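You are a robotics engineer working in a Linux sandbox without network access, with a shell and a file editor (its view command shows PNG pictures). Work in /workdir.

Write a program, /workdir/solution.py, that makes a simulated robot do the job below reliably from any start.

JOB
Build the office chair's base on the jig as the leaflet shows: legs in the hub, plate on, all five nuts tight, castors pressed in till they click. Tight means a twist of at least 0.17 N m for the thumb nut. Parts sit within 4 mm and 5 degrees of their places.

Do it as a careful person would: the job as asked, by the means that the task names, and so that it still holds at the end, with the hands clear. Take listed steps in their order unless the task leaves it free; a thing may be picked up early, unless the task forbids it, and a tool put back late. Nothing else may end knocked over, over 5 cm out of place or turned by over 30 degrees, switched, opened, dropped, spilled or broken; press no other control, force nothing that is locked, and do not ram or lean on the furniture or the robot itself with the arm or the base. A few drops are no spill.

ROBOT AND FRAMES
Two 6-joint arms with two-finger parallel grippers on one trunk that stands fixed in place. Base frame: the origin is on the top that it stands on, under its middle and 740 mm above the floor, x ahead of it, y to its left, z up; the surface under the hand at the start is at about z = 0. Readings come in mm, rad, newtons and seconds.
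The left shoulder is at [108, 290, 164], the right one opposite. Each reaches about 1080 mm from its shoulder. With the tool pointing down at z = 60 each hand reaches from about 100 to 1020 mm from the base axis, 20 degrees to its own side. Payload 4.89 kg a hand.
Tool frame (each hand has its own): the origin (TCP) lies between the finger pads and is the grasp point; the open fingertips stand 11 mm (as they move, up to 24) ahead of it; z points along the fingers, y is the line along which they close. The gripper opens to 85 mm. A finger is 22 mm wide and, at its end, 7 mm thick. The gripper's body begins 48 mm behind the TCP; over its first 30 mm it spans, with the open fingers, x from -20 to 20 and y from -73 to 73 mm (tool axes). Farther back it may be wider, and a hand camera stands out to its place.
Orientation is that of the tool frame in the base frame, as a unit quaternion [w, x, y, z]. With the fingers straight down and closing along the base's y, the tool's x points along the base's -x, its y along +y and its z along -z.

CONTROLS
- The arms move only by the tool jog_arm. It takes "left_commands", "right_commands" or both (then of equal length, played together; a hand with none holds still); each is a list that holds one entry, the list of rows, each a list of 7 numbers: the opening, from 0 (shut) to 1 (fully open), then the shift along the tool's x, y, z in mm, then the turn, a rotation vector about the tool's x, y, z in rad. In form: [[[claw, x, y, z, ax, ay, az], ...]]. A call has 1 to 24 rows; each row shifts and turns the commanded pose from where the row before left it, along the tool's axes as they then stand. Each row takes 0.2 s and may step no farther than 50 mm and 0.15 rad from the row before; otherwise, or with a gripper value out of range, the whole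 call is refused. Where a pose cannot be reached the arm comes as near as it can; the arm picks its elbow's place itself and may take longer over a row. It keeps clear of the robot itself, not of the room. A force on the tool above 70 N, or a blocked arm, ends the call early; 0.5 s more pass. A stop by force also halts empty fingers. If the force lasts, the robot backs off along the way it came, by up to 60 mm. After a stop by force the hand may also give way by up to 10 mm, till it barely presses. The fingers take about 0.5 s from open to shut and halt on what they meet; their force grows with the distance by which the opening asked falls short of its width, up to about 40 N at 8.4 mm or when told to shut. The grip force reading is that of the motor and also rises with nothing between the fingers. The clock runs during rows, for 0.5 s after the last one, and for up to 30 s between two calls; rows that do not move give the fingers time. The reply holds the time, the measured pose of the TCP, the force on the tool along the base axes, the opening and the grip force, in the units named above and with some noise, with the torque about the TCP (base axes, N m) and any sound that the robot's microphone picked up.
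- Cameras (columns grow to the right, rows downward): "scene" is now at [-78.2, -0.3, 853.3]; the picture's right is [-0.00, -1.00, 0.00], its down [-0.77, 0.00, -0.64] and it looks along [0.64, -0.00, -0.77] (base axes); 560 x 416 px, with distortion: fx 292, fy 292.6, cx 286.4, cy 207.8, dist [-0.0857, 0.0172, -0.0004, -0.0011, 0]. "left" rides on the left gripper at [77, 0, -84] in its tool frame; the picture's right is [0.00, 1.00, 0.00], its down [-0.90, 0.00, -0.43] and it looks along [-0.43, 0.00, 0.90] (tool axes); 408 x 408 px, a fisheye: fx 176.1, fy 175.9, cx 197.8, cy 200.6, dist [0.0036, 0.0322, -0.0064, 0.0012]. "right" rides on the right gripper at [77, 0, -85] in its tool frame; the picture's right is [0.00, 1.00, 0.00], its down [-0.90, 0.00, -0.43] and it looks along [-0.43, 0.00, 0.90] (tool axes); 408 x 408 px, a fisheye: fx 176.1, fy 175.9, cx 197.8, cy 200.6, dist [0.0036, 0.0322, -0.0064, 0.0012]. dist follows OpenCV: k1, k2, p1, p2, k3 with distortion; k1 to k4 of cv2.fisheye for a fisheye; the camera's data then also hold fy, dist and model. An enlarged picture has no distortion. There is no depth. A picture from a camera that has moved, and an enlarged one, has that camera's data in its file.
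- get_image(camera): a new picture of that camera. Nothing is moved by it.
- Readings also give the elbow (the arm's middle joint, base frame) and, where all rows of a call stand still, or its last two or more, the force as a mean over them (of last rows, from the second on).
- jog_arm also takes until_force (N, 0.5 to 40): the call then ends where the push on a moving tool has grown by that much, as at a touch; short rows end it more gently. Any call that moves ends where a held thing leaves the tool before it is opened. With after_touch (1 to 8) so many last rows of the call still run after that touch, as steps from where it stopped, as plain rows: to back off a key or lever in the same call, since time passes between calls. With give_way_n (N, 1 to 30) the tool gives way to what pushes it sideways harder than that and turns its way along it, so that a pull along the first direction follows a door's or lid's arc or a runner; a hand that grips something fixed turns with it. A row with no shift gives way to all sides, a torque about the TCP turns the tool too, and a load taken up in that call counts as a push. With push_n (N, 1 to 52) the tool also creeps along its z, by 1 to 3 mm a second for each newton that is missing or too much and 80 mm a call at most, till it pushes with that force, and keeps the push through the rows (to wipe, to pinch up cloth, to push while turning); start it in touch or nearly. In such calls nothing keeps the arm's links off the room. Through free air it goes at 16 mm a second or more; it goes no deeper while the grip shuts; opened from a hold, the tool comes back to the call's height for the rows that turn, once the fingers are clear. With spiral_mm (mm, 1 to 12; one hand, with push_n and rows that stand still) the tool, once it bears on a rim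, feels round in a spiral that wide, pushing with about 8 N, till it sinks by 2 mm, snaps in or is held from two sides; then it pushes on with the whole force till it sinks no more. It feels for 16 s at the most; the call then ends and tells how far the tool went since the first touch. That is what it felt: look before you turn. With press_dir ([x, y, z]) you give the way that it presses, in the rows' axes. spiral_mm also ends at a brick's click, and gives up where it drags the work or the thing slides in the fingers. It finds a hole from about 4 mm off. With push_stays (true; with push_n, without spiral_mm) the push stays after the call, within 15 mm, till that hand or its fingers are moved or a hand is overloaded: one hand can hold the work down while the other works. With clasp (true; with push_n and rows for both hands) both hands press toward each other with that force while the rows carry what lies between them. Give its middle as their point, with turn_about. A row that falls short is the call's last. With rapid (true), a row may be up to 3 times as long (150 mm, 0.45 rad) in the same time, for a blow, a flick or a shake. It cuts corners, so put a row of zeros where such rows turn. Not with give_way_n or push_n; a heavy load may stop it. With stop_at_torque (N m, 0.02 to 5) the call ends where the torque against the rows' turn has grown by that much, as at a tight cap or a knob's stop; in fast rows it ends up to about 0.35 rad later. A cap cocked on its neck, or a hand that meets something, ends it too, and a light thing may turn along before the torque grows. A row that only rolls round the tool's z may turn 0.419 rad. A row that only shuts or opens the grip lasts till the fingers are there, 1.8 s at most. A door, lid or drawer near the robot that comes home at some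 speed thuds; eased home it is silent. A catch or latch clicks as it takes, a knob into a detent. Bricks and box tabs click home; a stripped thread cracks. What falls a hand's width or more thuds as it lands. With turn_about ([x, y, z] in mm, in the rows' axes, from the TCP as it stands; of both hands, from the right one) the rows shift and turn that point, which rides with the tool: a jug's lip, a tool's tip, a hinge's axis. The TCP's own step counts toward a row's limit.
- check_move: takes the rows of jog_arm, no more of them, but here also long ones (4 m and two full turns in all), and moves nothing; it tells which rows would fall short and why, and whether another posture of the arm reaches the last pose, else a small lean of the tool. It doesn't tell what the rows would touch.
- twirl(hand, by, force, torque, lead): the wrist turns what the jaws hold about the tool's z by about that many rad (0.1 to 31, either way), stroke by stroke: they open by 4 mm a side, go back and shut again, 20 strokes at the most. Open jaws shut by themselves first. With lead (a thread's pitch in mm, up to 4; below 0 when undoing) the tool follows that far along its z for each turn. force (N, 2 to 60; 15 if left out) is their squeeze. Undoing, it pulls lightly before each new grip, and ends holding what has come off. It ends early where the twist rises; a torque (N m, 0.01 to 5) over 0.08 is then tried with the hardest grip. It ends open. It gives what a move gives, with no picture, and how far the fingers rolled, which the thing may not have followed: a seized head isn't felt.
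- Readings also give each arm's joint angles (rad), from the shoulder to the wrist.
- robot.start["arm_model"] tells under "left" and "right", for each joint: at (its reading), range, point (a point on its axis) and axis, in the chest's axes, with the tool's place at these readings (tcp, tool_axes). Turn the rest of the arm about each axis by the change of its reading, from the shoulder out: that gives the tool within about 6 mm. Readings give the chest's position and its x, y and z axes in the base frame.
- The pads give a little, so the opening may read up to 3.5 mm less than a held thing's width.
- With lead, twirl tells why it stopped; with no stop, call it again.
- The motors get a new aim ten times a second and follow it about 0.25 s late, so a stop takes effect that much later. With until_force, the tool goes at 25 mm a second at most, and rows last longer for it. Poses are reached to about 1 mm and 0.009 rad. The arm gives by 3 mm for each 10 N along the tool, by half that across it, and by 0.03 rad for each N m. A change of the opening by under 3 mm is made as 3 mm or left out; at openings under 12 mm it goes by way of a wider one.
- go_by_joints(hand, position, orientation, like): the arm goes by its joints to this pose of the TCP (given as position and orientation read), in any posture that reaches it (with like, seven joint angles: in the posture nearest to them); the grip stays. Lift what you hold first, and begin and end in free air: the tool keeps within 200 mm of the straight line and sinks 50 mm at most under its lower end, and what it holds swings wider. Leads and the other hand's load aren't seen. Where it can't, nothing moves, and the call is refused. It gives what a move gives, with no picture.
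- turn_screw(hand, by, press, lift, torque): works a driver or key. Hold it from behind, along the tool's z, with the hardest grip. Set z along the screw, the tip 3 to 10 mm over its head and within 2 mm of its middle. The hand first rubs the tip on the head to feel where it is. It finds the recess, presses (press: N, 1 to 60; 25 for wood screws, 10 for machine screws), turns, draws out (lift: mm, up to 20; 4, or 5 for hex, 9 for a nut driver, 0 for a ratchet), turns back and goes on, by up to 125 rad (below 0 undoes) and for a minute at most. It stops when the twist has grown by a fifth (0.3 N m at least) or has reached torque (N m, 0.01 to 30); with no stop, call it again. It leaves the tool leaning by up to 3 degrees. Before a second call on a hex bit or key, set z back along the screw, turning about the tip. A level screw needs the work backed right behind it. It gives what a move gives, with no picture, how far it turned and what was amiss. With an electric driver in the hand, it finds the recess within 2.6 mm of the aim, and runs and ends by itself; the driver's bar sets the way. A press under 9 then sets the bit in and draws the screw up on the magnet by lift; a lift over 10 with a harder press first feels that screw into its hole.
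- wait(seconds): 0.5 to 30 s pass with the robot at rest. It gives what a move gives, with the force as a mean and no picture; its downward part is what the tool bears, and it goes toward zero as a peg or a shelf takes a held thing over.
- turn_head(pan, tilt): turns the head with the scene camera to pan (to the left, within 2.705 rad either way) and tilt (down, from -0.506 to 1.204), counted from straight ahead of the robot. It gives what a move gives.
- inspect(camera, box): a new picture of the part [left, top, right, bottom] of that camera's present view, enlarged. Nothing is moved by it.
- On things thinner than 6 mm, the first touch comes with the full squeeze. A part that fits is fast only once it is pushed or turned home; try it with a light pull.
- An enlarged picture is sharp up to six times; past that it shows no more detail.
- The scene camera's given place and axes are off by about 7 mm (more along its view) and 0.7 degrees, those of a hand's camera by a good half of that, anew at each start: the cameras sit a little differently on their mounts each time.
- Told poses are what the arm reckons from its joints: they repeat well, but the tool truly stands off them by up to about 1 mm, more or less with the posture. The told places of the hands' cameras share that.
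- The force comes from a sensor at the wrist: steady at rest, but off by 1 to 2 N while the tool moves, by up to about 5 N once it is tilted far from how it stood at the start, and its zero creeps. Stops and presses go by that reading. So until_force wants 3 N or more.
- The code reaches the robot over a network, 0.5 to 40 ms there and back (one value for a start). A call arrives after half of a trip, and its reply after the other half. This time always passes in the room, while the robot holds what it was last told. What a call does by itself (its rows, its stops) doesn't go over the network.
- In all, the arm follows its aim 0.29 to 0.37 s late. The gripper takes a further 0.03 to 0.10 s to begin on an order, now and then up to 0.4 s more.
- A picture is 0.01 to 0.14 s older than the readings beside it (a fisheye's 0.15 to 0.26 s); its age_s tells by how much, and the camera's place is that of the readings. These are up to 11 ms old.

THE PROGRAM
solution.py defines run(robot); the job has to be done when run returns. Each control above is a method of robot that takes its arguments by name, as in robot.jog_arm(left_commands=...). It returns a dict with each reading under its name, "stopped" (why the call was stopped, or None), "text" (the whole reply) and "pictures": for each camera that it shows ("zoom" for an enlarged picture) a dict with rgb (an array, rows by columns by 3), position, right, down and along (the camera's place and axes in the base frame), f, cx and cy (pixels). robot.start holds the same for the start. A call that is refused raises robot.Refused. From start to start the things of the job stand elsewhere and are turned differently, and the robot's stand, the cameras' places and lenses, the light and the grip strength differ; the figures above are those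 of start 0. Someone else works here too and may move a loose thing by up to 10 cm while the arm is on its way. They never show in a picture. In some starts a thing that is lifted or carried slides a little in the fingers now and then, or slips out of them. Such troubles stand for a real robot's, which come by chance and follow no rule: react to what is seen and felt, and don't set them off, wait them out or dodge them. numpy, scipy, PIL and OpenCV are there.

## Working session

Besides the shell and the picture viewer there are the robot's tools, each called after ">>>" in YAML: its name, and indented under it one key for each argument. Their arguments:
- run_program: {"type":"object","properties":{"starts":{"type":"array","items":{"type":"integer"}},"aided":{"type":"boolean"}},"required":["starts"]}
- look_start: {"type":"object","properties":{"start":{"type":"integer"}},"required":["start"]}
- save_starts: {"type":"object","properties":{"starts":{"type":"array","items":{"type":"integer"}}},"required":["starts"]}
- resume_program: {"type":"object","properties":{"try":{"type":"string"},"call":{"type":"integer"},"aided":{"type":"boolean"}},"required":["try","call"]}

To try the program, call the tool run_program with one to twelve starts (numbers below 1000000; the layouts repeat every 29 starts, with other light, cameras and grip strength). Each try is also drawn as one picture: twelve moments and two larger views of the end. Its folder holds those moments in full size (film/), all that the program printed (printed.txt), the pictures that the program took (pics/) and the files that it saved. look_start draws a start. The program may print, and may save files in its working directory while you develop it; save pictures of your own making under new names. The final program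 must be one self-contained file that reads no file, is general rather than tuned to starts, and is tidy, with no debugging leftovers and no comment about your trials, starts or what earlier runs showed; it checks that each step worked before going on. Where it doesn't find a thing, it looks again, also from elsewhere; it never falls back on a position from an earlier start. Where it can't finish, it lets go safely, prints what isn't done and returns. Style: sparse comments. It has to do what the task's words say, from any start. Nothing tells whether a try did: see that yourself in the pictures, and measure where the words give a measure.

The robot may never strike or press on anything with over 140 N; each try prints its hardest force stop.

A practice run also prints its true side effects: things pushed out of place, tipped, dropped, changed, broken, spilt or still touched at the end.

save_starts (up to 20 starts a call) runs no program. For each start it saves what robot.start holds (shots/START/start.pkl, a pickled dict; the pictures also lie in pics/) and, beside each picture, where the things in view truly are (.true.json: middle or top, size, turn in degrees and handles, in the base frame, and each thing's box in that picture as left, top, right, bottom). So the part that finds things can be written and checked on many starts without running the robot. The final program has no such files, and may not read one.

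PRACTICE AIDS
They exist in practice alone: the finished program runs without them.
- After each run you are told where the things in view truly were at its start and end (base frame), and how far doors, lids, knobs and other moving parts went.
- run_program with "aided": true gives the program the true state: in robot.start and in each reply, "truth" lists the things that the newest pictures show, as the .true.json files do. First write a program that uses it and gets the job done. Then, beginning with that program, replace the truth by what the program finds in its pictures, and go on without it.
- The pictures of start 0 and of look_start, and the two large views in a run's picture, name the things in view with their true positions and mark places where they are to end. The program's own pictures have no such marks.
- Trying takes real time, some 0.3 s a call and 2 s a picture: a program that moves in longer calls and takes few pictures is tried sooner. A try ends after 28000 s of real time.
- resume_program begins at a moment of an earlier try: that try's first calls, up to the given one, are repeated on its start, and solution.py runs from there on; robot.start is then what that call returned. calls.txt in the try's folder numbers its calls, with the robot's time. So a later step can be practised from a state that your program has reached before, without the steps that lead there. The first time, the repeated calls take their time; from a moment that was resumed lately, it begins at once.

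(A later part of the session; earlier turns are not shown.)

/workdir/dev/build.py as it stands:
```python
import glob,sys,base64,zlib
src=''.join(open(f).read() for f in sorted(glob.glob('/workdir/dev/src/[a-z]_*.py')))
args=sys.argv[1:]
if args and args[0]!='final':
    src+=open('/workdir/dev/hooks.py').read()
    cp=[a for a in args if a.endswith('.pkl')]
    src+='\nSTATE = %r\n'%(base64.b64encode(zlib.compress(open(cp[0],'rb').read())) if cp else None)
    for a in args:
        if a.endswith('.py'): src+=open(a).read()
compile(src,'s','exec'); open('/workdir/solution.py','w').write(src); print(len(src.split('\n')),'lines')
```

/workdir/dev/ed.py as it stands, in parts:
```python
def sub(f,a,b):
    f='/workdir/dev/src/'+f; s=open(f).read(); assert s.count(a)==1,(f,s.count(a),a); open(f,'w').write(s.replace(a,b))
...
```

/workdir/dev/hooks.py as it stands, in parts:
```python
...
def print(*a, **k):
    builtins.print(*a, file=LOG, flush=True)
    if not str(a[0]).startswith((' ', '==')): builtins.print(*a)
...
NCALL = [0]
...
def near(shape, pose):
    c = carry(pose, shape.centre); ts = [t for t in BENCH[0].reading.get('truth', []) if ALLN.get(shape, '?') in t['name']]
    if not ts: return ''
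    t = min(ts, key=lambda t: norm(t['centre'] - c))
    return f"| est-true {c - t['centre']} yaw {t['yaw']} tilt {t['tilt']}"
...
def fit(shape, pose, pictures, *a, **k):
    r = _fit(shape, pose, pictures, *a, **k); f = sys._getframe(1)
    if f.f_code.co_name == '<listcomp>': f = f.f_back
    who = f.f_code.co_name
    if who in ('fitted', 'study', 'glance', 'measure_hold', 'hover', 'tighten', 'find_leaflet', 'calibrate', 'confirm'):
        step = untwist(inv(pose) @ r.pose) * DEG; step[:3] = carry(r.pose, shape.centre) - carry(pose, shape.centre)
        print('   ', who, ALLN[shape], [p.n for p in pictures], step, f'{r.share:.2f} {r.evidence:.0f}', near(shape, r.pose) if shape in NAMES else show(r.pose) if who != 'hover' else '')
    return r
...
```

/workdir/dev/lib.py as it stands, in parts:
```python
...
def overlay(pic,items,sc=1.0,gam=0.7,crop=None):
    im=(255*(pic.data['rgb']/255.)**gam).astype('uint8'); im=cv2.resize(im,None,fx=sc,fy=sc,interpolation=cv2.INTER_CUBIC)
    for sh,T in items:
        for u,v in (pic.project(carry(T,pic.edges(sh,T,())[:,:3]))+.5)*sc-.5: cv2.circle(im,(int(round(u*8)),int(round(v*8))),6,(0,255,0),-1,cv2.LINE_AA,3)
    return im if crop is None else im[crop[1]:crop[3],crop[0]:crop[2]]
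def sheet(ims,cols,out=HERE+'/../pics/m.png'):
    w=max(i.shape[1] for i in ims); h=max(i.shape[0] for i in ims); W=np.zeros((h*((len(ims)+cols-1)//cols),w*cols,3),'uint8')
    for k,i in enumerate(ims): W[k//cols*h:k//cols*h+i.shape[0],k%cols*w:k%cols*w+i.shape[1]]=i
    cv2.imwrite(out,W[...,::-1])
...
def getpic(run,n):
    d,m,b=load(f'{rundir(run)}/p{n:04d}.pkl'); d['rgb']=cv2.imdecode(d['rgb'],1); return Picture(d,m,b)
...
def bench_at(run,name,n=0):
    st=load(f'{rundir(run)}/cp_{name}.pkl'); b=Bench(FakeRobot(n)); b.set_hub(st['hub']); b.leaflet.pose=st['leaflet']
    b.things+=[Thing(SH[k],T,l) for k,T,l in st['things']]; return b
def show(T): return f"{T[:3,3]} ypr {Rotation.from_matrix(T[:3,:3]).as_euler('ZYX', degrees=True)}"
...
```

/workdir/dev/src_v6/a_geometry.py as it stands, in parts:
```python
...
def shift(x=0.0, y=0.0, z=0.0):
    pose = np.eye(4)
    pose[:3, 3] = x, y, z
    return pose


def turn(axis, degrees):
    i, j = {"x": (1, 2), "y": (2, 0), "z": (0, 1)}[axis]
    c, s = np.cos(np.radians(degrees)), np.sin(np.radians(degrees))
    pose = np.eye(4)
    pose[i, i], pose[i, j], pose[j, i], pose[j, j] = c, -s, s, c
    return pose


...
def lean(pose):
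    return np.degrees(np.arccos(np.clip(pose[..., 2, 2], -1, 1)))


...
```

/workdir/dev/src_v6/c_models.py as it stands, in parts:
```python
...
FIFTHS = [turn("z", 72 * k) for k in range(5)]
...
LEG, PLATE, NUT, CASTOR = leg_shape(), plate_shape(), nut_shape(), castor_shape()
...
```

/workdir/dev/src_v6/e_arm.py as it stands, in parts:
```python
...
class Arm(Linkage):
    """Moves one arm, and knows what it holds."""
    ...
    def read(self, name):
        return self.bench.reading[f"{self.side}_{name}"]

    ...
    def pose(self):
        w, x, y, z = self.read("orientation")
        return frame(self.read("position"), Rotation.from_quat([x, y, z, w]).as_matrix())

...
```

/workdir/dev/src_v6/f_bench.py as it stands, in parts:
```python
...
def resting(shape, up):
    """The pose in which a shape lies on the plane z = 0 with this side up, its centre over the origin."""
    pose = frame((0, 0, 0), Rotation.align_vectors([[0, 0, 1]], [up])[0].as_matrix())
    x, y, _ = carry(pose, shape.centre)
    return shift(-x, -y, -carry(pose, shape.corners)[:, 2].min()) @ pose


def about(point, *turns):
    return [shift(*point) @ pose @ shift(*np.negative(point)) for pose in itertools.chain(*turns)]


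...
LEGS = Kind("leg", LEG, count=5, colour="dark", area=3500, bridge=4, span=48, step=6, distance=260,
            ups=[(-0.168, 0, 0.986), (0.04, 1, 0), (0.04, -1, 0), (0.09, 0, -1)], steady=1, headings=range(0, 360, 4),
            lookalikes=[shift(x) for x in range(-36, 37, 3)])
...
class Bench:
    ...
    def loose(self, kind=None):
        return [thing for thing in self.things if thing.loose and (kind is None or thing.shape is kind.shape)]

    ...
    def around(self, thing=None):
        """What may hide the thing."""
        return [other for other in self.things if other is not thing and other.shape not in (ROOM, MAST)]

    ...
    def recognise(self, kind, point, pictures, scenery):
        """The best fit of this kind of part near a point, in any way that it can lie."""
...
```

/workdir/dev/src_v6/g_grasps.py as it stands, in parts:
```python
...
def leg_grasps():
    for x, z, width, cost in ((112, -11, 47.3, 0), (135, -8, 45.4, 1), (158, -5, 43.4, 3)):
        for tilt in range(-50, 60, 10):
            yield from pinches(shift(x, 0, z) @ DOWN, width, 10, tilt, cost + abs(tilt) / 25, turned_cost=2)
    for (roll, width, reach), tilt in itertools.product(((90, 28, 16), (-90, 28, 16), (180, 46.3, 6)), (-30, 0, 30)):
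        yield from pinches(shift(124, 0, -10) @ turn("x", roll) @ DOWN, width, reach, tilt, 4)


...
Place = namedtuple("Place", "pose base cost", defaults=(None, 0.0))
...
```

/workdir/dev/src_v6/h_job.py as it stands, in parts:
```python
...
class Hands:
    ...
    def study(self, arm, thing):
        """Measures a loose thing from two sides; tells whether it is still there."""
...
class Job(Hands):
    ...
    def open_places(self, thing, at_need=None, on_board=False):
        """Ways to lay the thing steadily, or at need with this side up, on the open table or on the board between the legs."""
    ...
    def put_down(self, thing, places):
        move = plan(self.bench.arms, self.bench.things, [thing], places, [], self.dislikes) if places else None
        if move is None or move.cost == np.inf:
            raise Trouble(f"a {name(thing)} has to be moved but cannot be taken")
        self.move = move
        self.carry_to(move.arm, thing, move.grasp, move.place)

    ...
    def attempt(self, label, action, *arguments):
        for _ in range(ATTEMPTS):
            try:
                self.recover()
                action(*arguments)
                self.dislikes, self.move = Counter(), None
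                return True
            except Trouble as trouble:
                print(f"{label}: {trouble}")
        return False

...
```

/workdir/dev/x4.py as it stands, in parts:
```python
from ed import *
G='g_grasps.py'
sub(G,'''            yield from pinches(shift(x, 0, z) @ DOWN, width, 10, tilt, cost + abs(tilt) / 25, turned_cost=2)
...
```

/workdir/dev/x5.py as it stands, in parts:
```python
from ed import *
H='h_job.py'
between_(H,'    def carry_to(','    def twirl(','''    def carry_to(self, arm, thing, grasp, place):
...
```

```bash
cd /workdir/dev && python3 - <<'E'
from ed import *
s=open('hooks.py').read()
s=s.replace("    if f.f_code.co_name == '<listcomp>': f = f.f_back\n","    while f.f_code.co_name in ('<listcomp>', '<genexpr>', 'likeliest'): f = f.f_back\n")
s+='''_grip = Arm.grip
def grip(self, width):
    _grip(self, width)
    if width == 0: print(f'    grip #{NCALL[0]} w={self.width} F={self.read("ft_force")} T={self.read("ft_torque")}')
Arm.grip = grip
for _m in ('recover', 'get_bearings', 'fit_leg', 'fit_plate', 'fit_nut', 'fit_castor', 'tidy_up'):
    def _wrap(f):
        def g(*a, **k):
            try: return f(*a, **k)
            except Trouble: raise
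            except Exception: print('NUMERIC', traceback.format_exc()); raise
        return g
    setattr(Job, _m, _wrap(getattr(Job, _m)))
'''
open('hooks.py','w').write(s)
sub('h_job.py',"            except Trouble as trouble:\n                print(f\"{label}: {trouble}\")","            except (Trouble, ValueError, IndexError, cv2.error) as trouble:\n                print(f\"{label}: {trouble}\")")
sub('g_grasps.py',"((90, 28, 16), (-90, 28, 16), (180, 46.3, 6))","((90, 33, 16), (-90, 33, 16), (180, 46.3, 6))")
sub('g_grasps.py',"shift(124, 0, -10) @ turn(\"x\", roll)","shift(124, 0, -7.5) @ turn(\"x\", roll)")
E
cat > e31.py <<'E'
def run(robot):
    j = Job(robot); b = j.bench
    def topple():
        leg = b.loose(LEGS)[0]
        j.study(b.right, leg); rolls = [r for r in about(LEG.centre, [turn('x', 74), turn('x', -74)]) if lean(leg.pose @ r) > lean(leg.pose)]
        spots = [Place(leg.pose)] + j.open_places(leg, leg.pose[2, :3])
        j.put_down(leg, [Place(shift(z=z) @ s.pose @ r, cost=z / 5) for s in spots if abs(lean(s.pose) - lean(leg.pose)) < 20 for r in rolls for z in (12, 24, 36, 48)])
        j.study(b.right, leg); print('TOPPLED lean', lean(leg.pose), near(LEG, leg.pose))
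    for st in j.steps[:4]: j.attempt(*st)
    for _ in range(2): j.attempt('topple', topple)
    j.attempt(*j.steps[4]); j.attempt(*j.steps[5])
E
grep -n "topple\|TOPPLED\|== " ../runs/034*/log.txt | head -30; python3 build.py dev e31.py ../runs/029_start14/cp_leg1.pkl; ls ../runs/034*/cp_*
```

```text
1:== leg 1 call 78 t=145.0 real 0 missing [0, 0, 0, 0]
12:== leg 2 call 97 t=183.7 real 29 missing [0, 0, 0, 0]
23:== leg 3 call 116 t=223.9 real 61 missing [0, 0, 0, 0]
33:== leg 4 call 135 t=266.9 real 92 missing [0, 0, 0, 0]
45:== topple call 156 t=325.1 real 136 missing [0, 0, 0, 0]
53:TOPPLED lean 73.83719005404858 | est-true [64.5 32.5 22. ] yaw 101.0 tilt 90
54:== topple call 175 t=364.8 real 168 missing [0, 0, 0, 0]
58:topple: the leg is no longer where it was
63:topple: the leg is no longer where it was
68:topple: the leg is no longer where it was
73:topple: the leg is no longer where it was
78:topple: the leg is no longer where it was
83:topple: the leg is no longer where it was
88:topple: the leg is no longer where it was
93:topple: the leg is no longer where it was
98:topple: the leg is no longer where it was
103:topple: the leg is no longer where it was
108:topple: the leg is no longer where it was
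113:topple: the leg is no longer where it was
114:== leg 5 call 258 t=521.0 real 261 missing [0, 0, 0, 0]
208:== clamp plate call 424 t=838.5 real 489 missing [0, 0, 0, 0]
220:== flip call 446 t=881.4 real 520 missing [0, 0, 0, 0]
248:== thumb nut 1 call 502 t=992.0 real 596 missing [0, 0, 0, 0]
350:== flip call 683 t=1473.4 real 944 missing [0, 0, 0, 0]
370:== thumb nut 2 call 722 t=1550.2 real 1001 missing [0, 0, 0, 0]
1874 lines
../runs/034_start14/cp_clampplate.pkl
../runs/034_start14/cp_flip.pkl
../runs/034_start14/cp_leg1.pkl
../runs/034_start14/cp_leg2.pkl
../runs/034_start14/cp_leg3.pkl
../runs/034_start14/cp_leg4.pkl
../runs/034_start14/cp_leg5.pkl
../runs/034_start14/cp_thumbnut1.pkl
../runs/034_start14/cp_thumbnut2.pkl
../runs/034_start14/cp_topple.pkl
```

```bash
cd /workdir/dev && cat > e31.py <<'E'
def run(robot):
    j = Job(robot); b = j.bench
    def topple():
        leg = b.loose(LEGS)[0]
        j.study(b.right, leg); leg = b.loose(LEGS)[0]; print('NOW lean', lean(leg.pose), near(LEG, leg.pose))
        rolls = [r for r in about(LEG.centre, [turn('x', 74), turn('x', -74)]) if lean(leg.pose @ r) > lean(leg.pose)]
        spots = [Place(leg.pose)] + j.open_places(leg, leg.pose[2, :3])
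        j.put_down(leg, [Place(shift(z=z) @ s.pose @ r, cost=z / 5) for s in spots if abs(lean(s.pose) - lean(leg.pose)) < 20 for r in rolls for z in (12, 24, 36, 48)])
        j.study(b.right, leg); leg = b.loose(LEGS)[0]; print('TOPPLED lean', lean(leg.pose), near(LEG, leg.pose))
    j.attempt('topple', topple)
    j.attempt('leg 5', j.fit_leg, FIFTHS[4])
E
python3 build.py dev e31.py ../runs/034_start14/cp_topple.pkl; head -5 ../runs/034_start14/calls.txt; sed -n 170,178p ../runs/034_start14/calls.txt | cut -c1-150
```

```text
1874 lines
1 4.0 s jog_arm
2 7.0 s jog_arm
3 8.3 s jog_arm
4 8.3 s get_image
5 10.9 s jog_arm
170 356.2 s jog_arm
171 358.3 s jog_arm
172 363.6 s jog_arm
173 364.8 s jog_arm
174 364.8 s get_image
175 365.2 s inspect
176 369.0 s jog_arm
177 369.0 s get_image
178 375.1 s jog_arm
```

>>> resume_program:
  try: "034_start14"
  call: 175
  aided: true

```text
start 14: the program ran to its end; ended at 443 s after 40 calls; force stops 0; side effects: none; picture: runs/035_start14/film.png
truly, at the start (base frame, mm): base leg middle [790.0, -356.0, 17.0], turned 90.0 degrees; base leg middle [710.0, -356.0, 17.0], turned 90.0 degrees; base leg middle [630.0, -356.0, 17.0], turned 90.0 degrees; base leg middle [550.0, -356.0, 17.0], turned 90.0 degrees; base leg middle [470.0, -356.0, 17.0], turned 90.0 degrees; clamp plate middle [786.0, 571.0, 9.0], turned -134.0 degrees; twin-wheel castor middle [595.0, 479.0, 24.0], turned 46.0 degrees; thumb nut middle [646.0, 311.0, 11.0], turned -66.0 degrees; twin-wheel castor middle [792.0, 439.0, 24.0], turned 47.0 degrees; thumb nut middle [738.0, 323.0, 11.0], turned 158.0 degrees; twin-wheel castor middle [516.0, 287.0, 24.0], turned -60.0 degrees; thumb nut middle [492.0, 516.0, 11.0],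 turned 84.0 degrees; twin-wheel castor middle [608.0, 590.0, 24.0], turned 10.0 degrees; thumb nut middle [395.0, 515.0, 11.0], turned 91.0 degrees; twin-wheel castor middle [337.0, 387.0, 24.0], turned 142.0 degrees; thumb nut middle [436.0, 435.0, 11.0], turned 24.0 degrees
truly, at the end (base frame, mm): base leg middle [790.0, -356.0, 17.0], turned 90.0 degrees; base leg middle [713.0, 194.0, 62.0], turned 72.0 degrees; base leg middle [667.0, -348.0, 17.0], turned 93.0 degrees; base leg middle [713.0, -102.0, 51.0], turned -72.0 degrees; base leg middle [470.0, -356.0, 17.0], turned 90.0 degrees; clamp plate middle [786.0, 571.0, 9.0], turned -134.0 degrees; twin-wheel castor middle [595.0, 479.0, 24.0], turned 46.0 degrees; thumb nut middle [646.0, 311.0, 11.0], turned -66.0 degrees; twin-wheel castor middle [792.0, 439.0, 24.0], turned 47.0 degrees; thumb nut middle [738.0, 323.0, 11.0], turned 158.0 degrees; twin-wheel castor middle [516.0, 287.0, 24.0], turned -60.0 degrees; thumb nut middle [492.0, 516.0, 11.0], turned 84.0 degrees; twin-wheel castor middle [608.0, 590.0, 24.0], turned 10.0 degrees; thumb nut middle [395.0, 515.0, 11.0], turned 91.0 degrees; twin-wheel castor middle [337.0, 387.0, 24.0], turned 142.0 degrees; thumb nut middle [436.0, 435.0, 11.0], turned 24.0 degrees
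NOW lean 11.01656760202723 | est-true [ 0.1 -0.   2.7] yaw 90.0 tilt 10
TOPPLED lean 9.382356214773102 | est-true [0.  0.6 1.3] yaw 107.0 tilt 10
```

```bash
cd /workdir/dev && cut -c1-220 ../runs/035_start14/log.txt; sed -n 33,58p ../runs/034_start14/log.txt | cut -c1-220
```

```text
== topple call 175 t=363.4 real 124 missing [0, 0, 0, 0]
    recognise leg [179] -> [ 550.3 -506.3   58.2] ypr [90.1 11.  -0.7] 0.87 95 | est-true [ 0.1 -0.   2.7] yaw 90.0 tilt 10 1.9s
NOW lean 11.01656760202723 | est-true [ 0.1 -0.   2.7] yaw 90.0 tilt 10
  take #179 right leg at [ 550.1 -356.    19.7] cost 10.7 w 47.3 g [112.   0.   1.] ypr [180.   0. 180.] to table [ 674.8 -496.2   85.5] ypr [119.9  11.   73.3]
    glance leg [181] [-0.1 -0.1 -0.1  0.1 -0.4 -0.1] 0.77 75 | est-true [-0.1 -0.1  2.6] yaw 90.0 tilt 10
    grip #183 w=47.7 F=[0.3, 0.3, 2.5] T=[-0.06, 0.21, 0.02]
   -> width 47.7
  set_down #184 
    fitted leg [186] [-0.8  0.7  0.   0.4 -1.8  0.2] 0.85 43 | est-true [1.8 1.3 0.1] yaw 119.0 tilt 74
    fitted leg [189] [ 0.1 -0.   0.   0.1 -0.2  0. ] 0.84 42 | est-true [1.7 0.9 0.3] yaw 120.0 tilt 74
    #190 t=390.9 jog_arm {'until_force': 4} p=[623.0, -400.0, 81.4] F=[1.5, 0.7, -4.9] w=47.7 g=36.2 ['stopped in row 7 (right hand): TOUCH']
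    study leg [195, 197] [-0.1 -0.1 -2.   1.7  2.  -2.2] 0.18 -143 | est-true [11.3 10.8 51. ] yaw 107.0 tilt 10
    recognise leg [195, 197] -> [ 624.8 -524.2   52.5] ypr [106.8   9.4   0.4] 0.89 216 | est-true [0.  0.6 1.3] yaw 107.0 tilt 10 4.2s
TOPPLED lean 9.382356214773102 | est-true [0.  0.6 1.3] yaw 107.0 tilt 10
== leg 5 call 197 t=401.1 real 159 missing [0, 0, 0, 0]
    study leg [200, 202] [ 0.  -0.  -0.6 -0.3  0.1 -0. ] 0.90 220 | est-true [0.1 0.6 0.7] yaw 107.0 tilt 10
    recognise leg [200, 202] -> [ 624.7 -524.2   52.2] ypr [106.8   9.5   0.1] 0.90 219 | est-true [0.1 0.6 0.7] yaw 107.0 tilt 10 4.3s
  take #202 right leg at [ 581.1 -379.4   17.7] cost 0.1 w 47.3 g [112.   0.   1.] ypr [180.   0. 180.] to seat [664.6  44.6  62. ] ypr [-71.9   0.    0. ]
    glance leg [204] [-0.1  0.   0.1 -0.  -0.1 -0. ] 0.81 85 | est-true [-0.   0.6  0.7] yaw 107.0 tilt 10
    grip #206 w=47.1 F=[-0.5, 0.4, 2.8] T=[-0.08, 0.04, 0.02]
   -> width 47.1
  insert #207 
    fitted leg [210] [ 0.  -0.3 -0.3 -0.1 -0.1 -0.2] 0.92 56 | est-true [-0.3  0.   1.4] yaw -72.0 tilt 0
    hover hub [210] [ 0.   0.4 -0.  -0.   0.  -0. ] 0.91 81 
    #212 t=439.6 jog_arm {'until_force': 5} p=[699.4, -60.8, 62.8] F=[0.1, 0.0, -2.5] w=47.1 g=36.7 ['stopped in row 19 (right hand): TOUCH']
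   -> depth [-0.7  0.7 -0.9 -0.4 -0.2 -0.1]
    glance leg [215] [-0.3  0.6  0.3  0.   0.2  0. ] 0.86 91 | est-true [-0.6  0.7  1.7] yaw -72.0 tilt 0
== leg 4 call 135 t=266.9 real 92 missing [0, 0, 0, 0]
    study leg [138, 140] [-1.  -1.1 -0.4 -0.2 -0.2  0.3] 0.88 196 | est-true [-0.4  0.1  0.4] yaw 90.0 tilt 10
    recognise leg [138, 140] -> [ 790.1 -507.    52.4] ypr [90.2  9.7  0.5] 0.88 197 | est-true [-0.4  0.1  0.4] yaw 90.0 tilt 10 4.9s
  take #140 right leg at [ 789.6 -355.9   17.4] cost 2.1 w 47.3 g [112.   0.   1.] ypr [  0.   0. 180.] to seat [664.6  44.6  62. ] ypr [-143.9    0.     0. ]
    glance leg [143] [ 0.1  0.4 -0.1 -0.  -0.1 -0.1] 0.99 127 | est-true [-0.3  0.5  0.3] yaw 90.0 tilt 10
   -> width 47.1
  insert #146 
    hover hub [149] [-0.3 -0.1 -0.1 -0.   0.   0.2] 0.60 11 
    #151 t=299.9 jog_arm {'until_force': 5} p=[574.6, -20.7, 103.0] F=[0.1, 0.4, -3.2] w=47.1 g=36.6 ['stopped in row 4 (right hand): TOUCH']
    #152 t=320.1 jog_arm {'push_n': 10, 'spiral_mm': 4} p=[568.7, -23.8, 61.1] F=[10.6, 8.6, 2.0] w=46.8 g=35.1 ['the right tool went since the first touch: [-6.0, -3.4, -1.7]']
   -> depth [ 0.7  0.1  1.2  0.2  0.5 -0.6]
    glance leg [156] [ 0.8  0.  -0.3 -0.1 -0.6  0.2] 0.95 114 | est-true [-0.   0.2  1.4] yaw -144.0 tilt 0
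== topple call 156 t=325.1 real 136 missing [0, 0, 0, 0]
    study leg [159, 161] [-0.9 -0.6 -1.4  0.5 -0.5 -0. ] 0.90 209 | est-true [-0.1  0.2  0.4] yaw 90.0 tilt 10
    recognise leg [159, 161] -> [ 629.9 -507.    51.9] ypr [90.   9.5 -0.4] 0.90 209 | est-true [-0.1  0.2  0.4] yaw 90.0 tilt 10 5.6s
  take #161 right leg at [ 629.9 -355.8   17.4] cost 10.7 w 47.3 g [112.   0.   1.] ypr [180.   0. 180.] to table [ 700.3 -496.8   80.5] ypr [120.    9.5  73.6]
    glance leg [163] [-0.2  0.3  0.2 -0.1 -0.1  0. ] 0.82 88 | est-true [-0.3  0.5  0.6] yaw 90.0 tilt 10
   -> width 47.1
  set_down #166 
    recognise leg [175] -> [ 572.6 -555.3   24.4] ypr [101.2   1.1 -91.9] 0.81 55 | est-true [-0.5 -0.7 -0.2] yaw 101.0 tilt 90 2.1s
TOPPLED lean 73.83719005404858 | est-true [64.5 32.5 22. ] yaw 101.0 tilt 90
== topple call 175 t=364.8 real 168 missing [0, 0, 0, 0]
  take #177 right leg at [ 616.5 -368.5   44. ] cost 9.6 w 28 g [124.    8.4 -10. ] ypr [-180.    0.  -90.] to table [ 697.9 -499.3   73.9] ypr [120.1   9.5 147.6]
    glance leg [180] [ 0.3  0.   0.  -0.1  0.2  0. ] 0.02 -58 | est-true [64.8 32.5 22. ] yaw 101.0 tilt 90
    glance leg [180] [-3.4  0.1  0.2 -0.6  0.4  0.5] 0.04 -61 | est-true [61.2 32.6 22.2] yaw 101.0 tilt 90
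topple: the leg is no longer where it was
```

View /workdir/runs/035_start14/film.png

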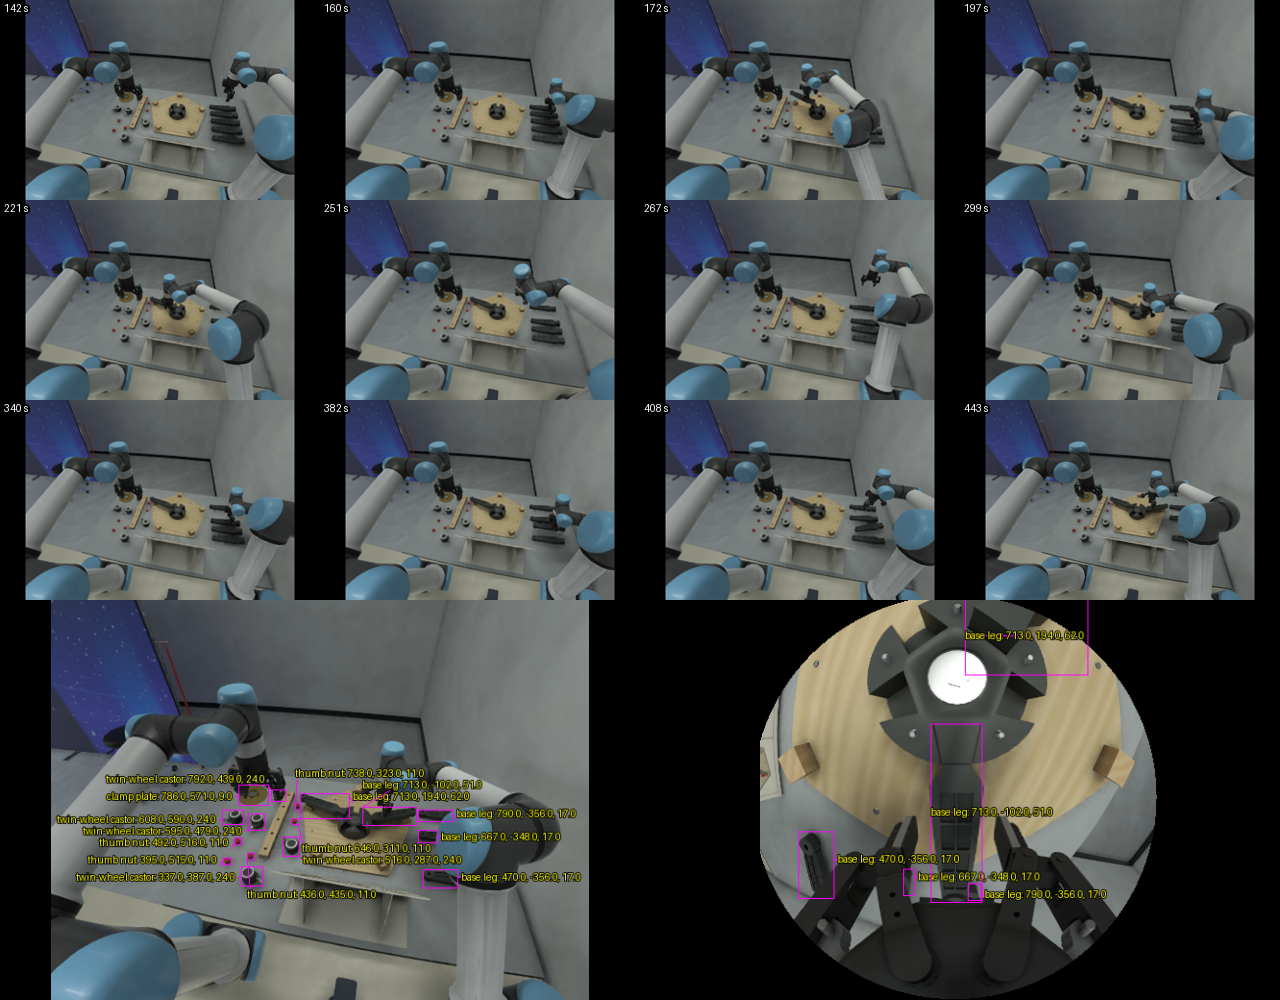

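```bash
cd /workdir/dev && cat > e31.py <<'E'
def run(robot):
    j = Job(robot); b = j.bench
    def topple(least):
      for _ in range(3):
        leg = b.loose(LEGS)[0]
        j.study(b.right, leg); leg = b.loose(LEGS)[0]; print('NOW lean', lean(leg.pose), near(LEG, leg.pose))
        if lean(leg.pose) > least: return
        rolls = [r for r in about(LEG.centre, [turn('x', 80), turn('x', -80)]) if lean(leg.pose @ r) > lean(leg.pose)]
        spots = [Place(leg.pose)] + j.open_places(leg, leg.pose[2, :3])
        j.put_down(leg, [Place(shift(z=z) @ s.pose @ r, cost=z / 5) for s in spots if abs(lean(s.pose) - lean(leg.pose)) < 20 for r in rolls for z in (12, 24, 36, 48)])
        j.study(b.right, leg)
    for st in j.steps[:4]: j.attempt(*st)
    j.attempt('topple', topple, 60)
    j.attempt('topple2', topple, 140)
    j.attempt(*j.steps[4])
E
python3 build.py dev e31.py ../runs/029_start14/cp_leg1.pkl
```

```text
1878 lines
```

>>> resume_program:
  try: "029_start14"
  call: 78
  aided: true

```text
start 14: the program ran to its end; ended at 835 s after 343 calls; force stops 0; side effects: none; picture: runs/036_start14/film.png
truly, at the start (base frame, mm): base leg middle [790.0, -356.0, 17.0], turned 90.0 degrees; base leg middle [710.0, -356.0, 17.0], turned 90.0 degrees; base leg middle [630.0, -356.0, 17.0], turned 90.0 degrees; base leg middle [550.0, -356.0, 17.0], turned 90.0 degrees; base leg middle [470.0, -356.0, 17.0], turned 90.0 degrees; clamp plate middle [786.0, 571.0, 9.0], turned -134.0 degrees; twin-wheel castor middle [595.0, 479.0, 24.0], turned 46.0 degrees; thumb nut middle [646.0, 311.0, 11.0], turned -66.0 degrees; twin-wheel castor middle [792.0, 439.0, 24.0], turned 47.0 degrees; thumb nut middle [738.0, 323.0, 11.0],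 turned 158.0 degrees; twin-wheel castor middle [516.0, 287.0, 24.0], turned -60.0 degrees; thumb nut middle [492.0, 516.0, 11.0], turned 84.0 degrees; twin-wheel castor middle [608.0, 590.0, 24.0], turned 10.0 degrees; thumb nut middle [395.0, 515.0, 11.0], turned 91.0 degrees; twin-wheel castor middle [337.0, 387.0, 24.0], turned 142.0 degrees; thumb nut middle [436.0, 435.0, 11.0], turned 24.0 degrees
truly, at the end (base frame, mm): base leg middle [819.0, 45.0, 51.0], turned 0.0 degrees; base leg middle [713.0, 191.0, 51.0], turned 72.0 degrees; base leg middle [540.0, -46.0, 51.0], turned -144.0 degrees; base leg middle [597.0, -332.0, 22.0], turned 42.0 degrees; base leg middle [540.0, 136.0, 51.0], turned 144.0 degrees; clamp plate middle [786.0, 571.0, 9.0], turned -134.0 degrees; twin-wheel castor middle [595.0, 479.0, 24.0], turned 46.0 degrees; thumb nut middle [646.0, 311.0, 11.0], turned -66.0 degrees; twin-wheel castor middle [792.0, 439.0, 24.0], turned 47.0 degrees; thumb nut middle [738.0, 323.0, 11.0], turned 158.0 degrees; twin-wheel castor middle [516.0, 287.0, 24.0], turned -60.0 degrees; thumb nut middle [492.0, 516.0, 11.0], turned 84.0 degrees; twin-wheel castor middle [608.0, 590.0, 24.0], turned 10.0 degrees; thumb nut middle [395.0, 515.0, 11.0], turned 91.0 degrees; twin-wheel castor middle [337.0, 387.0, 24.0], turned 142.0 degrees; thumb nut middle [436.0, 435.0, 11.0], turned 24.0 degrees
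leg 2: the right arm was stopped: stopped in row 8 (right hand): the held thing left the tool; the commanded pose is now the measured one
NOW lean 92.43757119288159 | est-true [-0.3  0.5  3.9] yaw 92.0 tilt 90
NOW lean 92.55163677276049 | est-true [-0.8  1.9  1.7] yaw 92.0 tilt 90
topple2: a leg has to be moved but cannot be taken
NOW lean 92.77822463992936 | est-true [-0.7  2.5  1.6] yaw 92.0 tilt 90
topple2: a leg has to be moved but cannot be taken
NOW lean 85.95278555766893 | est-true [-2.8 -0.  -0.1] yaw 92.0 tilt 90
topple2: the fingers met something by the leg
NOW lean 86.65496070672297 | est-true [-2.6  0.1  0.3] yaw 91.0 tilt 90
topple2: the fingers met something by the leg
NOW lean 86.89703889590974 | est-true [-2.8  0.3  0.1] yaw 90.0 tilt 90
topple2: the fingers met something by the leg
NOW lean 88.17933257925714 | est-true [-2.2  0.2  0.3] yaw 88.0 tilt 90
topple2: a leg has to be moved but cannot be taken
NOW lean 88.57375764468392 | est-true [-2.2  0.3  0.6] yaw 88.0 tilt 90
topple2: a leg has to be moved but cannot be taken
NOW lean 88.39861022260045 | est-true [-2.2  0.3  0.3] yaw 88.0 tilt 90
topple2: a leg has to be moved but cannot be taken
NOW lean 88.4020946386326 | est-true [-2.   0.7  3.8] yaw 88.0 tilt 90
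topple2: a leg has to be moved but cannot be taken
NOW lean 88.44657680303364 | est-true [-2.1  0.3  0.5] yaw 88.0 tilt 90
topple2: a leg has to be moved but cannot be taken
NOW lean 88.09115219788684 | est-true [-2.1  0.7  4.1] yaw 88.0 tilt 90
topple2: a leg has to be moved but cannot be taken
NOW lean 88.44265662826353 | est-true [-2.2  0.4  2.7] yaw 88.0 tilt 90
topple2: a leg has to be moved but cannot be taken
leg 5: the leg does not show clearly in the fingers
leg 5: the fingers met something by the leg
leg 5: the fingers did not close well on the leg
leg 5: the fingers met something by the leg
leg 5: the fingers met something by the leg
leg 5: the fingers did not close well on the leg
leg 5: the fingers did not close well on the leg
leg 5: the fingers met something by the leg
leg 5: the leg has slid too far in the fingers
leg 5: the fingers met something by the leg
leg 5: the fingers did not close well on the leg
leg 5: the fingers met something by the leg
```

```bash
cd /workdir/dev && grep -n "" ../runs/036_start14/log.txt | sed -n '10,45p' | cut -c1-230; echo ......; awk '/== leg 5/{f=1} f' ../runs/036_start14/log.txt | grep -v "look_at\|recognise" | cut -c1-230 | head -90
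```

```text
10:    hover hub [92] [-0.1 -0.1 -0.2  0.  -0.   0. ] 0.85 68 
11:    #94 t=179.8 jog_arm {'until_force': 5} p=[698.9, 150.7, 61.5] F=[0.3, -0.8, -2.2] w=47.1 g=36.0 ['stopped in row 19 (right hand): TOUCH']
12:   -> depth [-0.3  0.2 -2.   0.1 -0.5 -0. ]
13:    glance leg [97] [ 0.2 -0.9 -0.1  0.   0.4  0. ] 0.84 83 | est-true [-0.8 -0.1  1.2] yaw 72.0 tilt 0
14:== leg 2 call 97 t=182.9 real 32 missing [0, 0, 0, 0]
15:    study leg [101, 103] [-0.  -0.5 -0.1  0.5 -0.1  0.1] 0.85 188 | est-true [0.1 0.2 0.3] yaw 90.0 tilt 10
16:    recognise leg [101, 103] -> [ 550.3 -507.1   51.7] ypr [90.1  9.4 -0.2] 0.86 189 | est-true [0.1 0.2 0.3] yaw 90.0 tilt 10 4.2s
17:  take #103 right leg at [ 550.1 -355.8   17.3] cost 0.1 w 47.3 g [112.   0.   1.] ypr [180.   0. 180.] to seat [664.6  44.6  62. ] ypr [144.1   0.    0. ]
18:    glance leg [105] [-0.2  0.5  0.4 -0.  -0.1  0. ] 0.81 86 | est-true [-0.1  0.7  0.7] yaw 90.0 tilt 10
19:    grip #107 w=47.1 F=[1.0, -0.1, -0.3] T=[0.0, 0.17, -0.02]
20:   -> width 47.1
21:  insert #108 
22:    #109 t=208.6 jog_arm {} p=[612.8, -247.4, 115.4] F=[0.7, 0.2, -0.3] w=0.0 g=26.4 ['stopped in row 8 (right hand): the held thing left the tool']
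23:leg 2: the right arm was stopped: stopped in row 8 (right hand): the held thing left the tool; the commanded pose is now the measured one
24:  look_at #109 [ 612.8 -247.4    0. ] 300
25:    recognise leg [112] -> [ 565.3 -463.5    7. ] ypr [  97.9   -3.1 -169.3] 0.67 23 | est-true [  2.8 -23.6   2.4] yaw 92.0 tilt 90 2.1s
26:  look_at #112 [ 575.  -195.5    0. ] 280
27:  look_at #114 [ 575.5 -435.5    0. ] 280
28:    recognise leg [117] -> [ 538.9 -442.2   34.1] ypr [ 91.9   3.  -91.7] 0.88 67 | est-true [-0.1 -0.3  4.2] yaw 92.0 tilt 90 2.1s
29:    study leg [120, 122] [-0.3 -0.6  0.6  0.6 -0.2 -0.2] 0.83 177 | est-true [-0.3  0.   0.8] yaw 90.0 tilt 10
30:    recognise leg [120, 122] -> [ 470.  -507.1   52.6] ypr [90.1  9.6  0.6] 0.84 180 | est-true [-0.4  0.   0.8] yaw 90.0 tilt 10 4.3s
31:  take #122 right leg at [ 469.6 -356.    17.8] cost 0.7 w 47.3 g [109.9   0.    0.8] ypr [180.  10. 180.] to seat [664.6  44.6  62. ] ypr [144.1   0.    0. ]
32:    glance leg [124] [-0.1  0.4  0.4 -0.1 -0.1 -0. ] 0.95 118 | est-true [-0.4  0.4  1.1] yaw 90.0 tilt 10
33:    grip #126 w=47.1 F=[-0.3, 0.3, 0.7] T=[-0.27, 0.09, -0.04]
34:   -> width 47.1
35:  insert #127 
36:    fitted leg [131] [-0.6 -0.4 -2.2 -0.1  2.2 -0.1] 0.78 54 | est-true [-0.4 -1.1  0.7] yaw 144.0 tilt 2
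37:    hover hub [131] [ 0.2 -0.5 -0.2  0.   0.  -0.1] 0.90 61 
38:    #133 t=256.2 jog_arm {'until_force': 5} p=[577.5, 108.7, 62.7] F=[-0.1, -0.6, -3.0] w=47.1 g=36.4 ['stopped in row 19 (right hand): TOUCH']
39:   -> depth [-1.1 -0.1 -0.6 -0.  -0.  -0. ]
40:    glance leg [136] [-0.2  0.   0.1 -0.  -0.3  0. ] 0.96 107 | est-true [-0.1 -1.1  1.5] yaw 144.0 tilt 0
41:== leg 3 call 136 t=259.3 real 106 missing [0, 0, 0, 0]
42:    study leg [140, 142] [-1.1 -1.  -0.6  0.5 -0.4  0.3] 0.86 194 | est-true [-0.6  0.2  0.2] yaw 90.0 tilt 10
43:    recognise leg [140, 142] -> [ 789.9 -507.    51.7] ypr [90.1  9.5  1.2] 0.86 194 | est-true [-0.6  0.2  0.2] yaw 90.0 tilt 10 4.2s
44:  take #142 right leg at [ 789.4 -355.8   17.2] cost 1.6 w 45.4 g [132.9   0.    4.1] ypr [180.  10. 180.] to seat [664.6  44.6  62. ] ypr [0.1 0.  0. ]
45:    glance leg [144] [-0.1  0.2  0.2 -0.1 -0.2  0. ] 0.89 104 | est-true [-0.7  0.4  0.4] yaw 90.0 tilt 10
......
== leg 5 call 258 t=504.3 real 341 missing [0, 0, 0, 0]
  roll_over #258 
    study leg [261, 263] [ 0.2  0.5  1.5  0.  -0.  -0.5] 0.77 107 | est-true [-2.   0.9  4.2] yaw 88.0 tilt 90
  take #263 right leg at [ 535.  -286.1   26.3] cost 9.3 w 33 g [128.   -6.9  -7.5] ypr [-150.    0.   90.] to table [ 525.7 -440.8   44.7] ypr [ 88.5  -0.3 -36.4]
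    glance leg [265] [ 0.1 -0.2 -0.1  0.1  0.1 -0.1] 0.78 34 | est-true [-1.9  0.7  4.2] yaw 88.0 tilt 90
    grip #267 w=37.5 F=[2.2, 1.2, -1.1] T=[-0.33, 0.22, -0.16]
   -> width 37.5
  set_down #268 
    fitted leg [270] [-1.7 -1.   0.6 -0.3 -1.5  1.6] 0.15 -18 | est-true [3.8 1.6 1.6] yaw 87.0 tilt 38
    fitted leg [270] [ 0.3  0.8 -0.6 -0.2  1.6 -0. ] 0.23 -14 | est-true [ 19.1 -17.1  10.6] yaw 87.0 tilt 38
    fitted leg [270] [ 1.3  0.5 -0.6  1.7  2.4 -0.7] 0.28 -13 | est-true [ 13.1 -16.7   5.4] yaw 87.0 tilt 38
    fitted leg [270] [ 0.7 -0.6 -0.2  0.7  0.9 -0.9] 0.16 -19 | est-true [  5.4 -17.2   0.5] yaw 87.0 tilt 38
    fitted leg [270] [ 0.1  0.1  0.3  0.3  0.2 -0.2] 0.26 -13 | est-true [ 12.6 -22.1   6.8] yaw 87.0 tilt 38
leg 5: the leg does not show clearly in the fingers
  lay_down #270 
    #273 t=542.7 jog_arm {'until_force': 4} p=[568.2, -381.6, 68.9] F=[0.1, -0.2, -2.8] w=37.5 g=36.9 ['stopped in row 13 (right hand): TOUCH']
  roll_over #277 
    study leg [280, 282] [-0.1 -1.4 -1.8 -0.2 -0.6 -0.2] 0.15 -124 | est-true [ -6.8 -24.2  52.4] yaw 41.0 tilt 90
  take #282 right leg at [ 597.8 -346.    20.4] cost 11.0 w 33 g [124.   -8.   -7.5] ypr [  0.   0. -90.] to table [ 658.1 -508.7   47.6] ypr [117.6   2.4 -38.4]
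    glance leg [285] [-0.1 -0.4  0.2  0.1 -0.1  0.2] 0.76 37 | est-true [-1.3  0.6 -1.4] yaw 41.0 tilt 90
    #286 t=566.2 jog_arm {'until_force': 8} p=[574.4, -363.9, 59.5] F=[0.2, 0.2, 0.6] w=45.0 g=0.1 ['stopped in row 7 (right hand): TOUCH']
leg 5: the fingers met something by the leg
  roll_over #290 
    study leg [293, 295] [-1.2  1.2  1.   0.4  1.  -0.2] 0.79 152 | est-true [-1.5  0.8 -0.4] yaw 40.0 tilt 90
  take #295 right leg at [ 596.5 -345.2   21.6] cost 11.1 w 33 g [128.   -6.9  -7.5] ypr [ 30.   0. -90.] to table [ 504.2 -496.7   47.3] ypr [ 57.7   2.3 -38. ]
    glance leg [297] [ 0.9 -0.4 -0.5  0.2 -0.1  0.1] 0.61 20 | est-true [-0.6  0.3 -0.9] yaw 40.0 tilt 90
    grip #299 w=38.1 F=[1.0, 0.1, -1.7] T=[-0.12, 0.27, -0.04]
leg 5: the fingers did not close well on the leg
  roll_over #303 
    study leg [306, 308] [-0.5  0.5  2.8 -0.4  0.2  0.2] 0.30 -62 | est-true [ 2.3 -1.5  1.3] yaw 35.0 tilt 90
  take #308 right leg at [ 593.5 -343.6   21.3] cost 12.8 w 33 g [124.   -8.   -7.5] ypr [  0.   0. -90.] to table [ 658.4 -508.6   47.1] ypr [117.8   2.2 -38.8]
    glance leg [310] [ 0.3 -0.  -0.1 -0.  -0.1  0.2] 0.76 37 | est-true [-0.2  0.4 -0.7] yaw 35.0 tilt 90
    #311 t=614.7 jog_arm {'until_force': 8} p=[568.7, -359.0, 58.5] F=[0.5, 0.5, -0.9] w=45.3 g=0.0 ['stopped in row 8 (right hand): TOUCH']
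leg 5: the fingers met something by the leg
  roll_over #314 
    study leg [317, 319] [-1.6  1.9 -0.6  1.3  1.9  0.5] 0.73 148 | est-true [-0.9  1.2 -1.4] yaw 33.0 tilt 90
  take #319 right leg at [ 592.2 -341.7   20.8] cost 12.7 w 33 g [124.   -8.   -7.5] ypr [180.   0.  90.] to table [ 657.4 -509.    49.1] ypr [117.3   2.7 -37.7]
    glance leg [323] [-0.9  0.1 -0.5  0.1  0.  -0.2] 0.78 46 | est-true [-1.7  1.4 -1.6] yaw 33.0 tilt 90
    #324 t=639.8 jog_arm {'until_force': 8} p=[567.4, -356.5, 60.3] F=[-0.4, 0.2, -0.8] w=45.3 g=0.0 ['stopped in row 7 (right hand): TOUCH']
leg 5: the fingers met something by the leg
  roll_over #327 
    study leg [330, 332] [-0.2  0.1  1.  -0.4  0.8 -0.5] 0.83 155 | est-true [-0.9  0.5 -0.7] yaw 32.0 tilt 90
  take #332 right leg at [ 591.1 -341.5   21.4] cost 13.2 w 33 g [128.   -6.9  -7.5] ypr [-150.    0.   90.] to table [ 504.8 -497.2   46.6] ypr [ 57.9   2.1 -38. ]
    glance leg [334] [ 0.1  0.4  0.   0.1 -0.1 -0. ] 0.75 30 | est-true [-0.8  0.9 -0.6] yaw 32.0 tilt 90
    grip #336 w=38.1 F=[0.9, 0.6, -1.0] T=[-0.08, 0.13, -0.03]
leg 5: the fingers did not close well on the leg
  roll_over #340 
    study leg [343, 345] [-0.4 -0.1  1.8 -0.8  0.2  0.7] 0.31 -54 | est-true [ 1.5 -1.5  1.2] yaw 28.0 tilt 90
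  take #345 right leg at [ 587.7 -338.9   21.5] cost 14.6 w 33 g [128.   -6.9  -7.5] ypr [ 30.   0. -90.] to table [ 504.5 -497.    46.8] ypr [ 57.8   2.2 -38.8]
    glance leg [348] [ 0.5 -0.3 -0.4  0.1 -0.   0.3] 0.61 20 | est-true [-0.8  0.8 -0.8] yaw 28.0 tilt 90
    grip #350 w=38.1 F=[0.9, 0.6, -1.5] T=[-0.11, 0.23, -0.05]
leg 5: the fingers did not close well on the leg
  roll_over #356 
    study leg [359, 361] [-1.  -0.3  2.1 -3.1  0.3 -0.9] 0.29 -66 | est-true [ 1.  -2.8  2. ] yaw 23.0 tilt 90
  take #361 right leg at [ 584.9 -336.1   21.5] cost 14.9 w 33 g [124.   -8.   -7.5] ypr [180.   0.  90.] to table [ 658.9 -508.4   46.6] ypr [117.9   2.  -38.8]
    glance leg [363] [ 0.3  0.2  0.2  0.1  0.1 -0.2] 0.78 47 | est-true [-0.8  1.1 -0.3] yaw 23.0 tilt 90
    #364 t=711.4 jog_arm {'until_force': 8} p=[557.7, -346.9, 58.2] F=[1.4, 0.0, 0.4] w=45.3 g=0.1 ['stopped in row 7 (right hand): TOUCH']
leg 5: the fingers met something by the leg
  roll_over #367 
    study leg [370, 372] [-1.4  1.4 -0.2  0.4  1.7  0.2] 0.80 141 | est-true [-1.2  1.5 -0.5] yaw 22.0 tilt 90
  take #372 right leg at [ 583.8 -334.5   21.5] cost 15.2 w 33 g [128.   -6.9  -7.5] ypr [-150.    0.   90.] to table [ 504.7 -497.1   46.6] ypr [ 57.9   2.1 -38.3]
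    glance leg [374] [ 0.3  0.3  0.   0.1 -0.  -0.1] 0.82 37 | est-true [-0.9  1.8 -0.5] yaw 22.0 tilt 90
    grip #376 w=37.5 F=[0.0, 0.9, -0.4] T=[0.01, 0.12, 0.01]
   -> width 37.5
  set_down #377 
    fitted leg [379] [-0.7 -0.4 -0.2  0.  -0.   1.5] 0.25 -11 | est-true [ 1.   0.3 -3. ] yaw 55.0 tilt 39
    fitted leg [379] [ 1.5  1.2 -0.8 -2.7  0.5  2.2] 0.36 -9 | est-true [ 5.3 -6.1  1.3] yaw 55.0 tilt 39
    fitted leg [379] [ 0.5  2.4 -0.5 -2.3  0.   2.4] 0.42 -4 | est-true [10.2 -8.6  7. ] yaw 55.0 tilt 39
    fitted leg [379] [ 1.6 -0.2 -0.5 -0.5  1.8 -0.7] 0.38 -5 | est-true [ 0.5 -2.6 -3.9] yaw 55.0 tilt 39
    fitted leg [379] [ 0.5 -1.4 -0.6  1.2  1.5 -1.1] 0.31 -10 | est-true [  3.5 -24.7   8. ] yaw 55.0 tilt 39
leg 5: the leg has slid too far in the fingers
  lay_down #379 
    #382 t=751.7 jog_arm {'until_force': 4} p=[579.4, -378.1, 67.1] F=[0.7, -0.2, -3.0] w=37.5 g=36.4 ['stopped in row 15 (right hand): TOUCH']
  roll_over #386 
    study leg [389, 391] [-3.1 -0.2  1.3  1.5  0.4 -0.6] 0.17 -112 | est-true [-13.9 -34.2  65.4] yaw 49.0 tilt 90
  take #391 right leg at [ 601.3 -334.2   18.6] cost 15.1 w 33 g [124.   -8.   -7.5] ypr [  0.   0. -90.] to table [ 656.8 -509.2   49.9] ypr [117.1   2.9 -38.4]
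    glance leg [394] [-0.6 -1.1  0.5  0.1 -0.2  0.1] 0.67 25 | est-true [-2.4 -0.3 -2.9] yaw 49.0 tilt 90
    #395 t=780.1 jog_arm {'until_force': 8} p=[581.4, -355.0, 59.2] F=[0.3, 0.3, -0.1] w=45.0 g=0.1 ['stopped in row 7 (right hand): TOUCH']
leg 5: the fingers met something by the leg
  roll_over #398 
    study leg [401, 403] [-0.2  1.8  3.1 -0.1  1.4 -0.5] 0.75 158 | est-true [-1.6  0.5  0.2] yaw 48.0 tilt 90
  take #403 right leg at [ 600.4 -333.5   22.3] cost 14.4 w 33 g [128.   -6.9  -7.5] ypr [ 30.   0. -90.] to table [ 503.7 -496.3   48.5] ypr [ 57.4   2.6 -38.5]
    glance leg [406] [ 1.   0.2 -1.1  0.4 -0.1 -0.1] 0.61 20 | est-true [-0.6  0.8 -0.8] yaw 48.0 tilt 90
    grip #408 w=38.1 F=[1.0, 0.2, -1.8] T=[-0.2, 0.23, -0.12]
leg 5: the fingers did not close well on the leg
  roll_over #412 
    study leg [415, 417] [-1.6  0.4  1.9  0.3 -0.1 -0.3] 0.29 -66 | est-true [ 1.9 -0.7  1.2] yaw 44.0 tilt 90
  take #417 right leg at [ 597.  -332.2   21.1] cost 16.8 w 33 g [124.   -8.   -7.5] ypr [180.   0.  90.] to table [ 658.3 -508.7   47.4] ypr [117.7   2.3 -39. ]
    glance leg [419] [-0.4  0.2 -0.1  0.2  0.1 -0.2] 0.82 52 | est-true [-1.4  1.  -1. ] yaw 44.0 tilt 90
    #420 t=832.7 jog_arm {'until_force': 8} p=[574.4, -351.4, 58.4] F=[0.6, -0.3, 0.0] w=45.3 g=0.0 ['stopped in row 8 (right hand): TOUCH']
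```

```bash
cd /workdir/dev && cat > t31.py <<'E'
from lib import *
b=bench_at((36,14),'leg5',14)
ps=[getpic((36,14),n) for n in (293,295,330,332)]
rest=resting(LEG,(0.04,-1,0))
ims=[]
for pair,pt in ((ps[:2],(596,-345,20)),(ps[2:],(591,-341,20))):
    f=b.recognise(LEGS,np.array(pt,float),pair,[t for t in b.around() if not t.loose]); print(show(f.pose),f.share)
    for p in pair: ims.append(overlay(p,[(LEG,f.pose)],sc=1.0,gam=0.45)); print(p.data['rgb'].shape)
sheet(ims,2)
E
python3 t31.py
```

```text
[ 472.02 -437.53   27.88] ypr [ 39.94   2.33 -89.95] 0.7961662411689758
(408, 408, 3)
(408, 408, 3)
[ 455.77 -417.14   26.96] ypr [ 32.59   2.07 -90.  ] 0.8409265875816345
(408, 408, 3)
(408, 408, 3)
```

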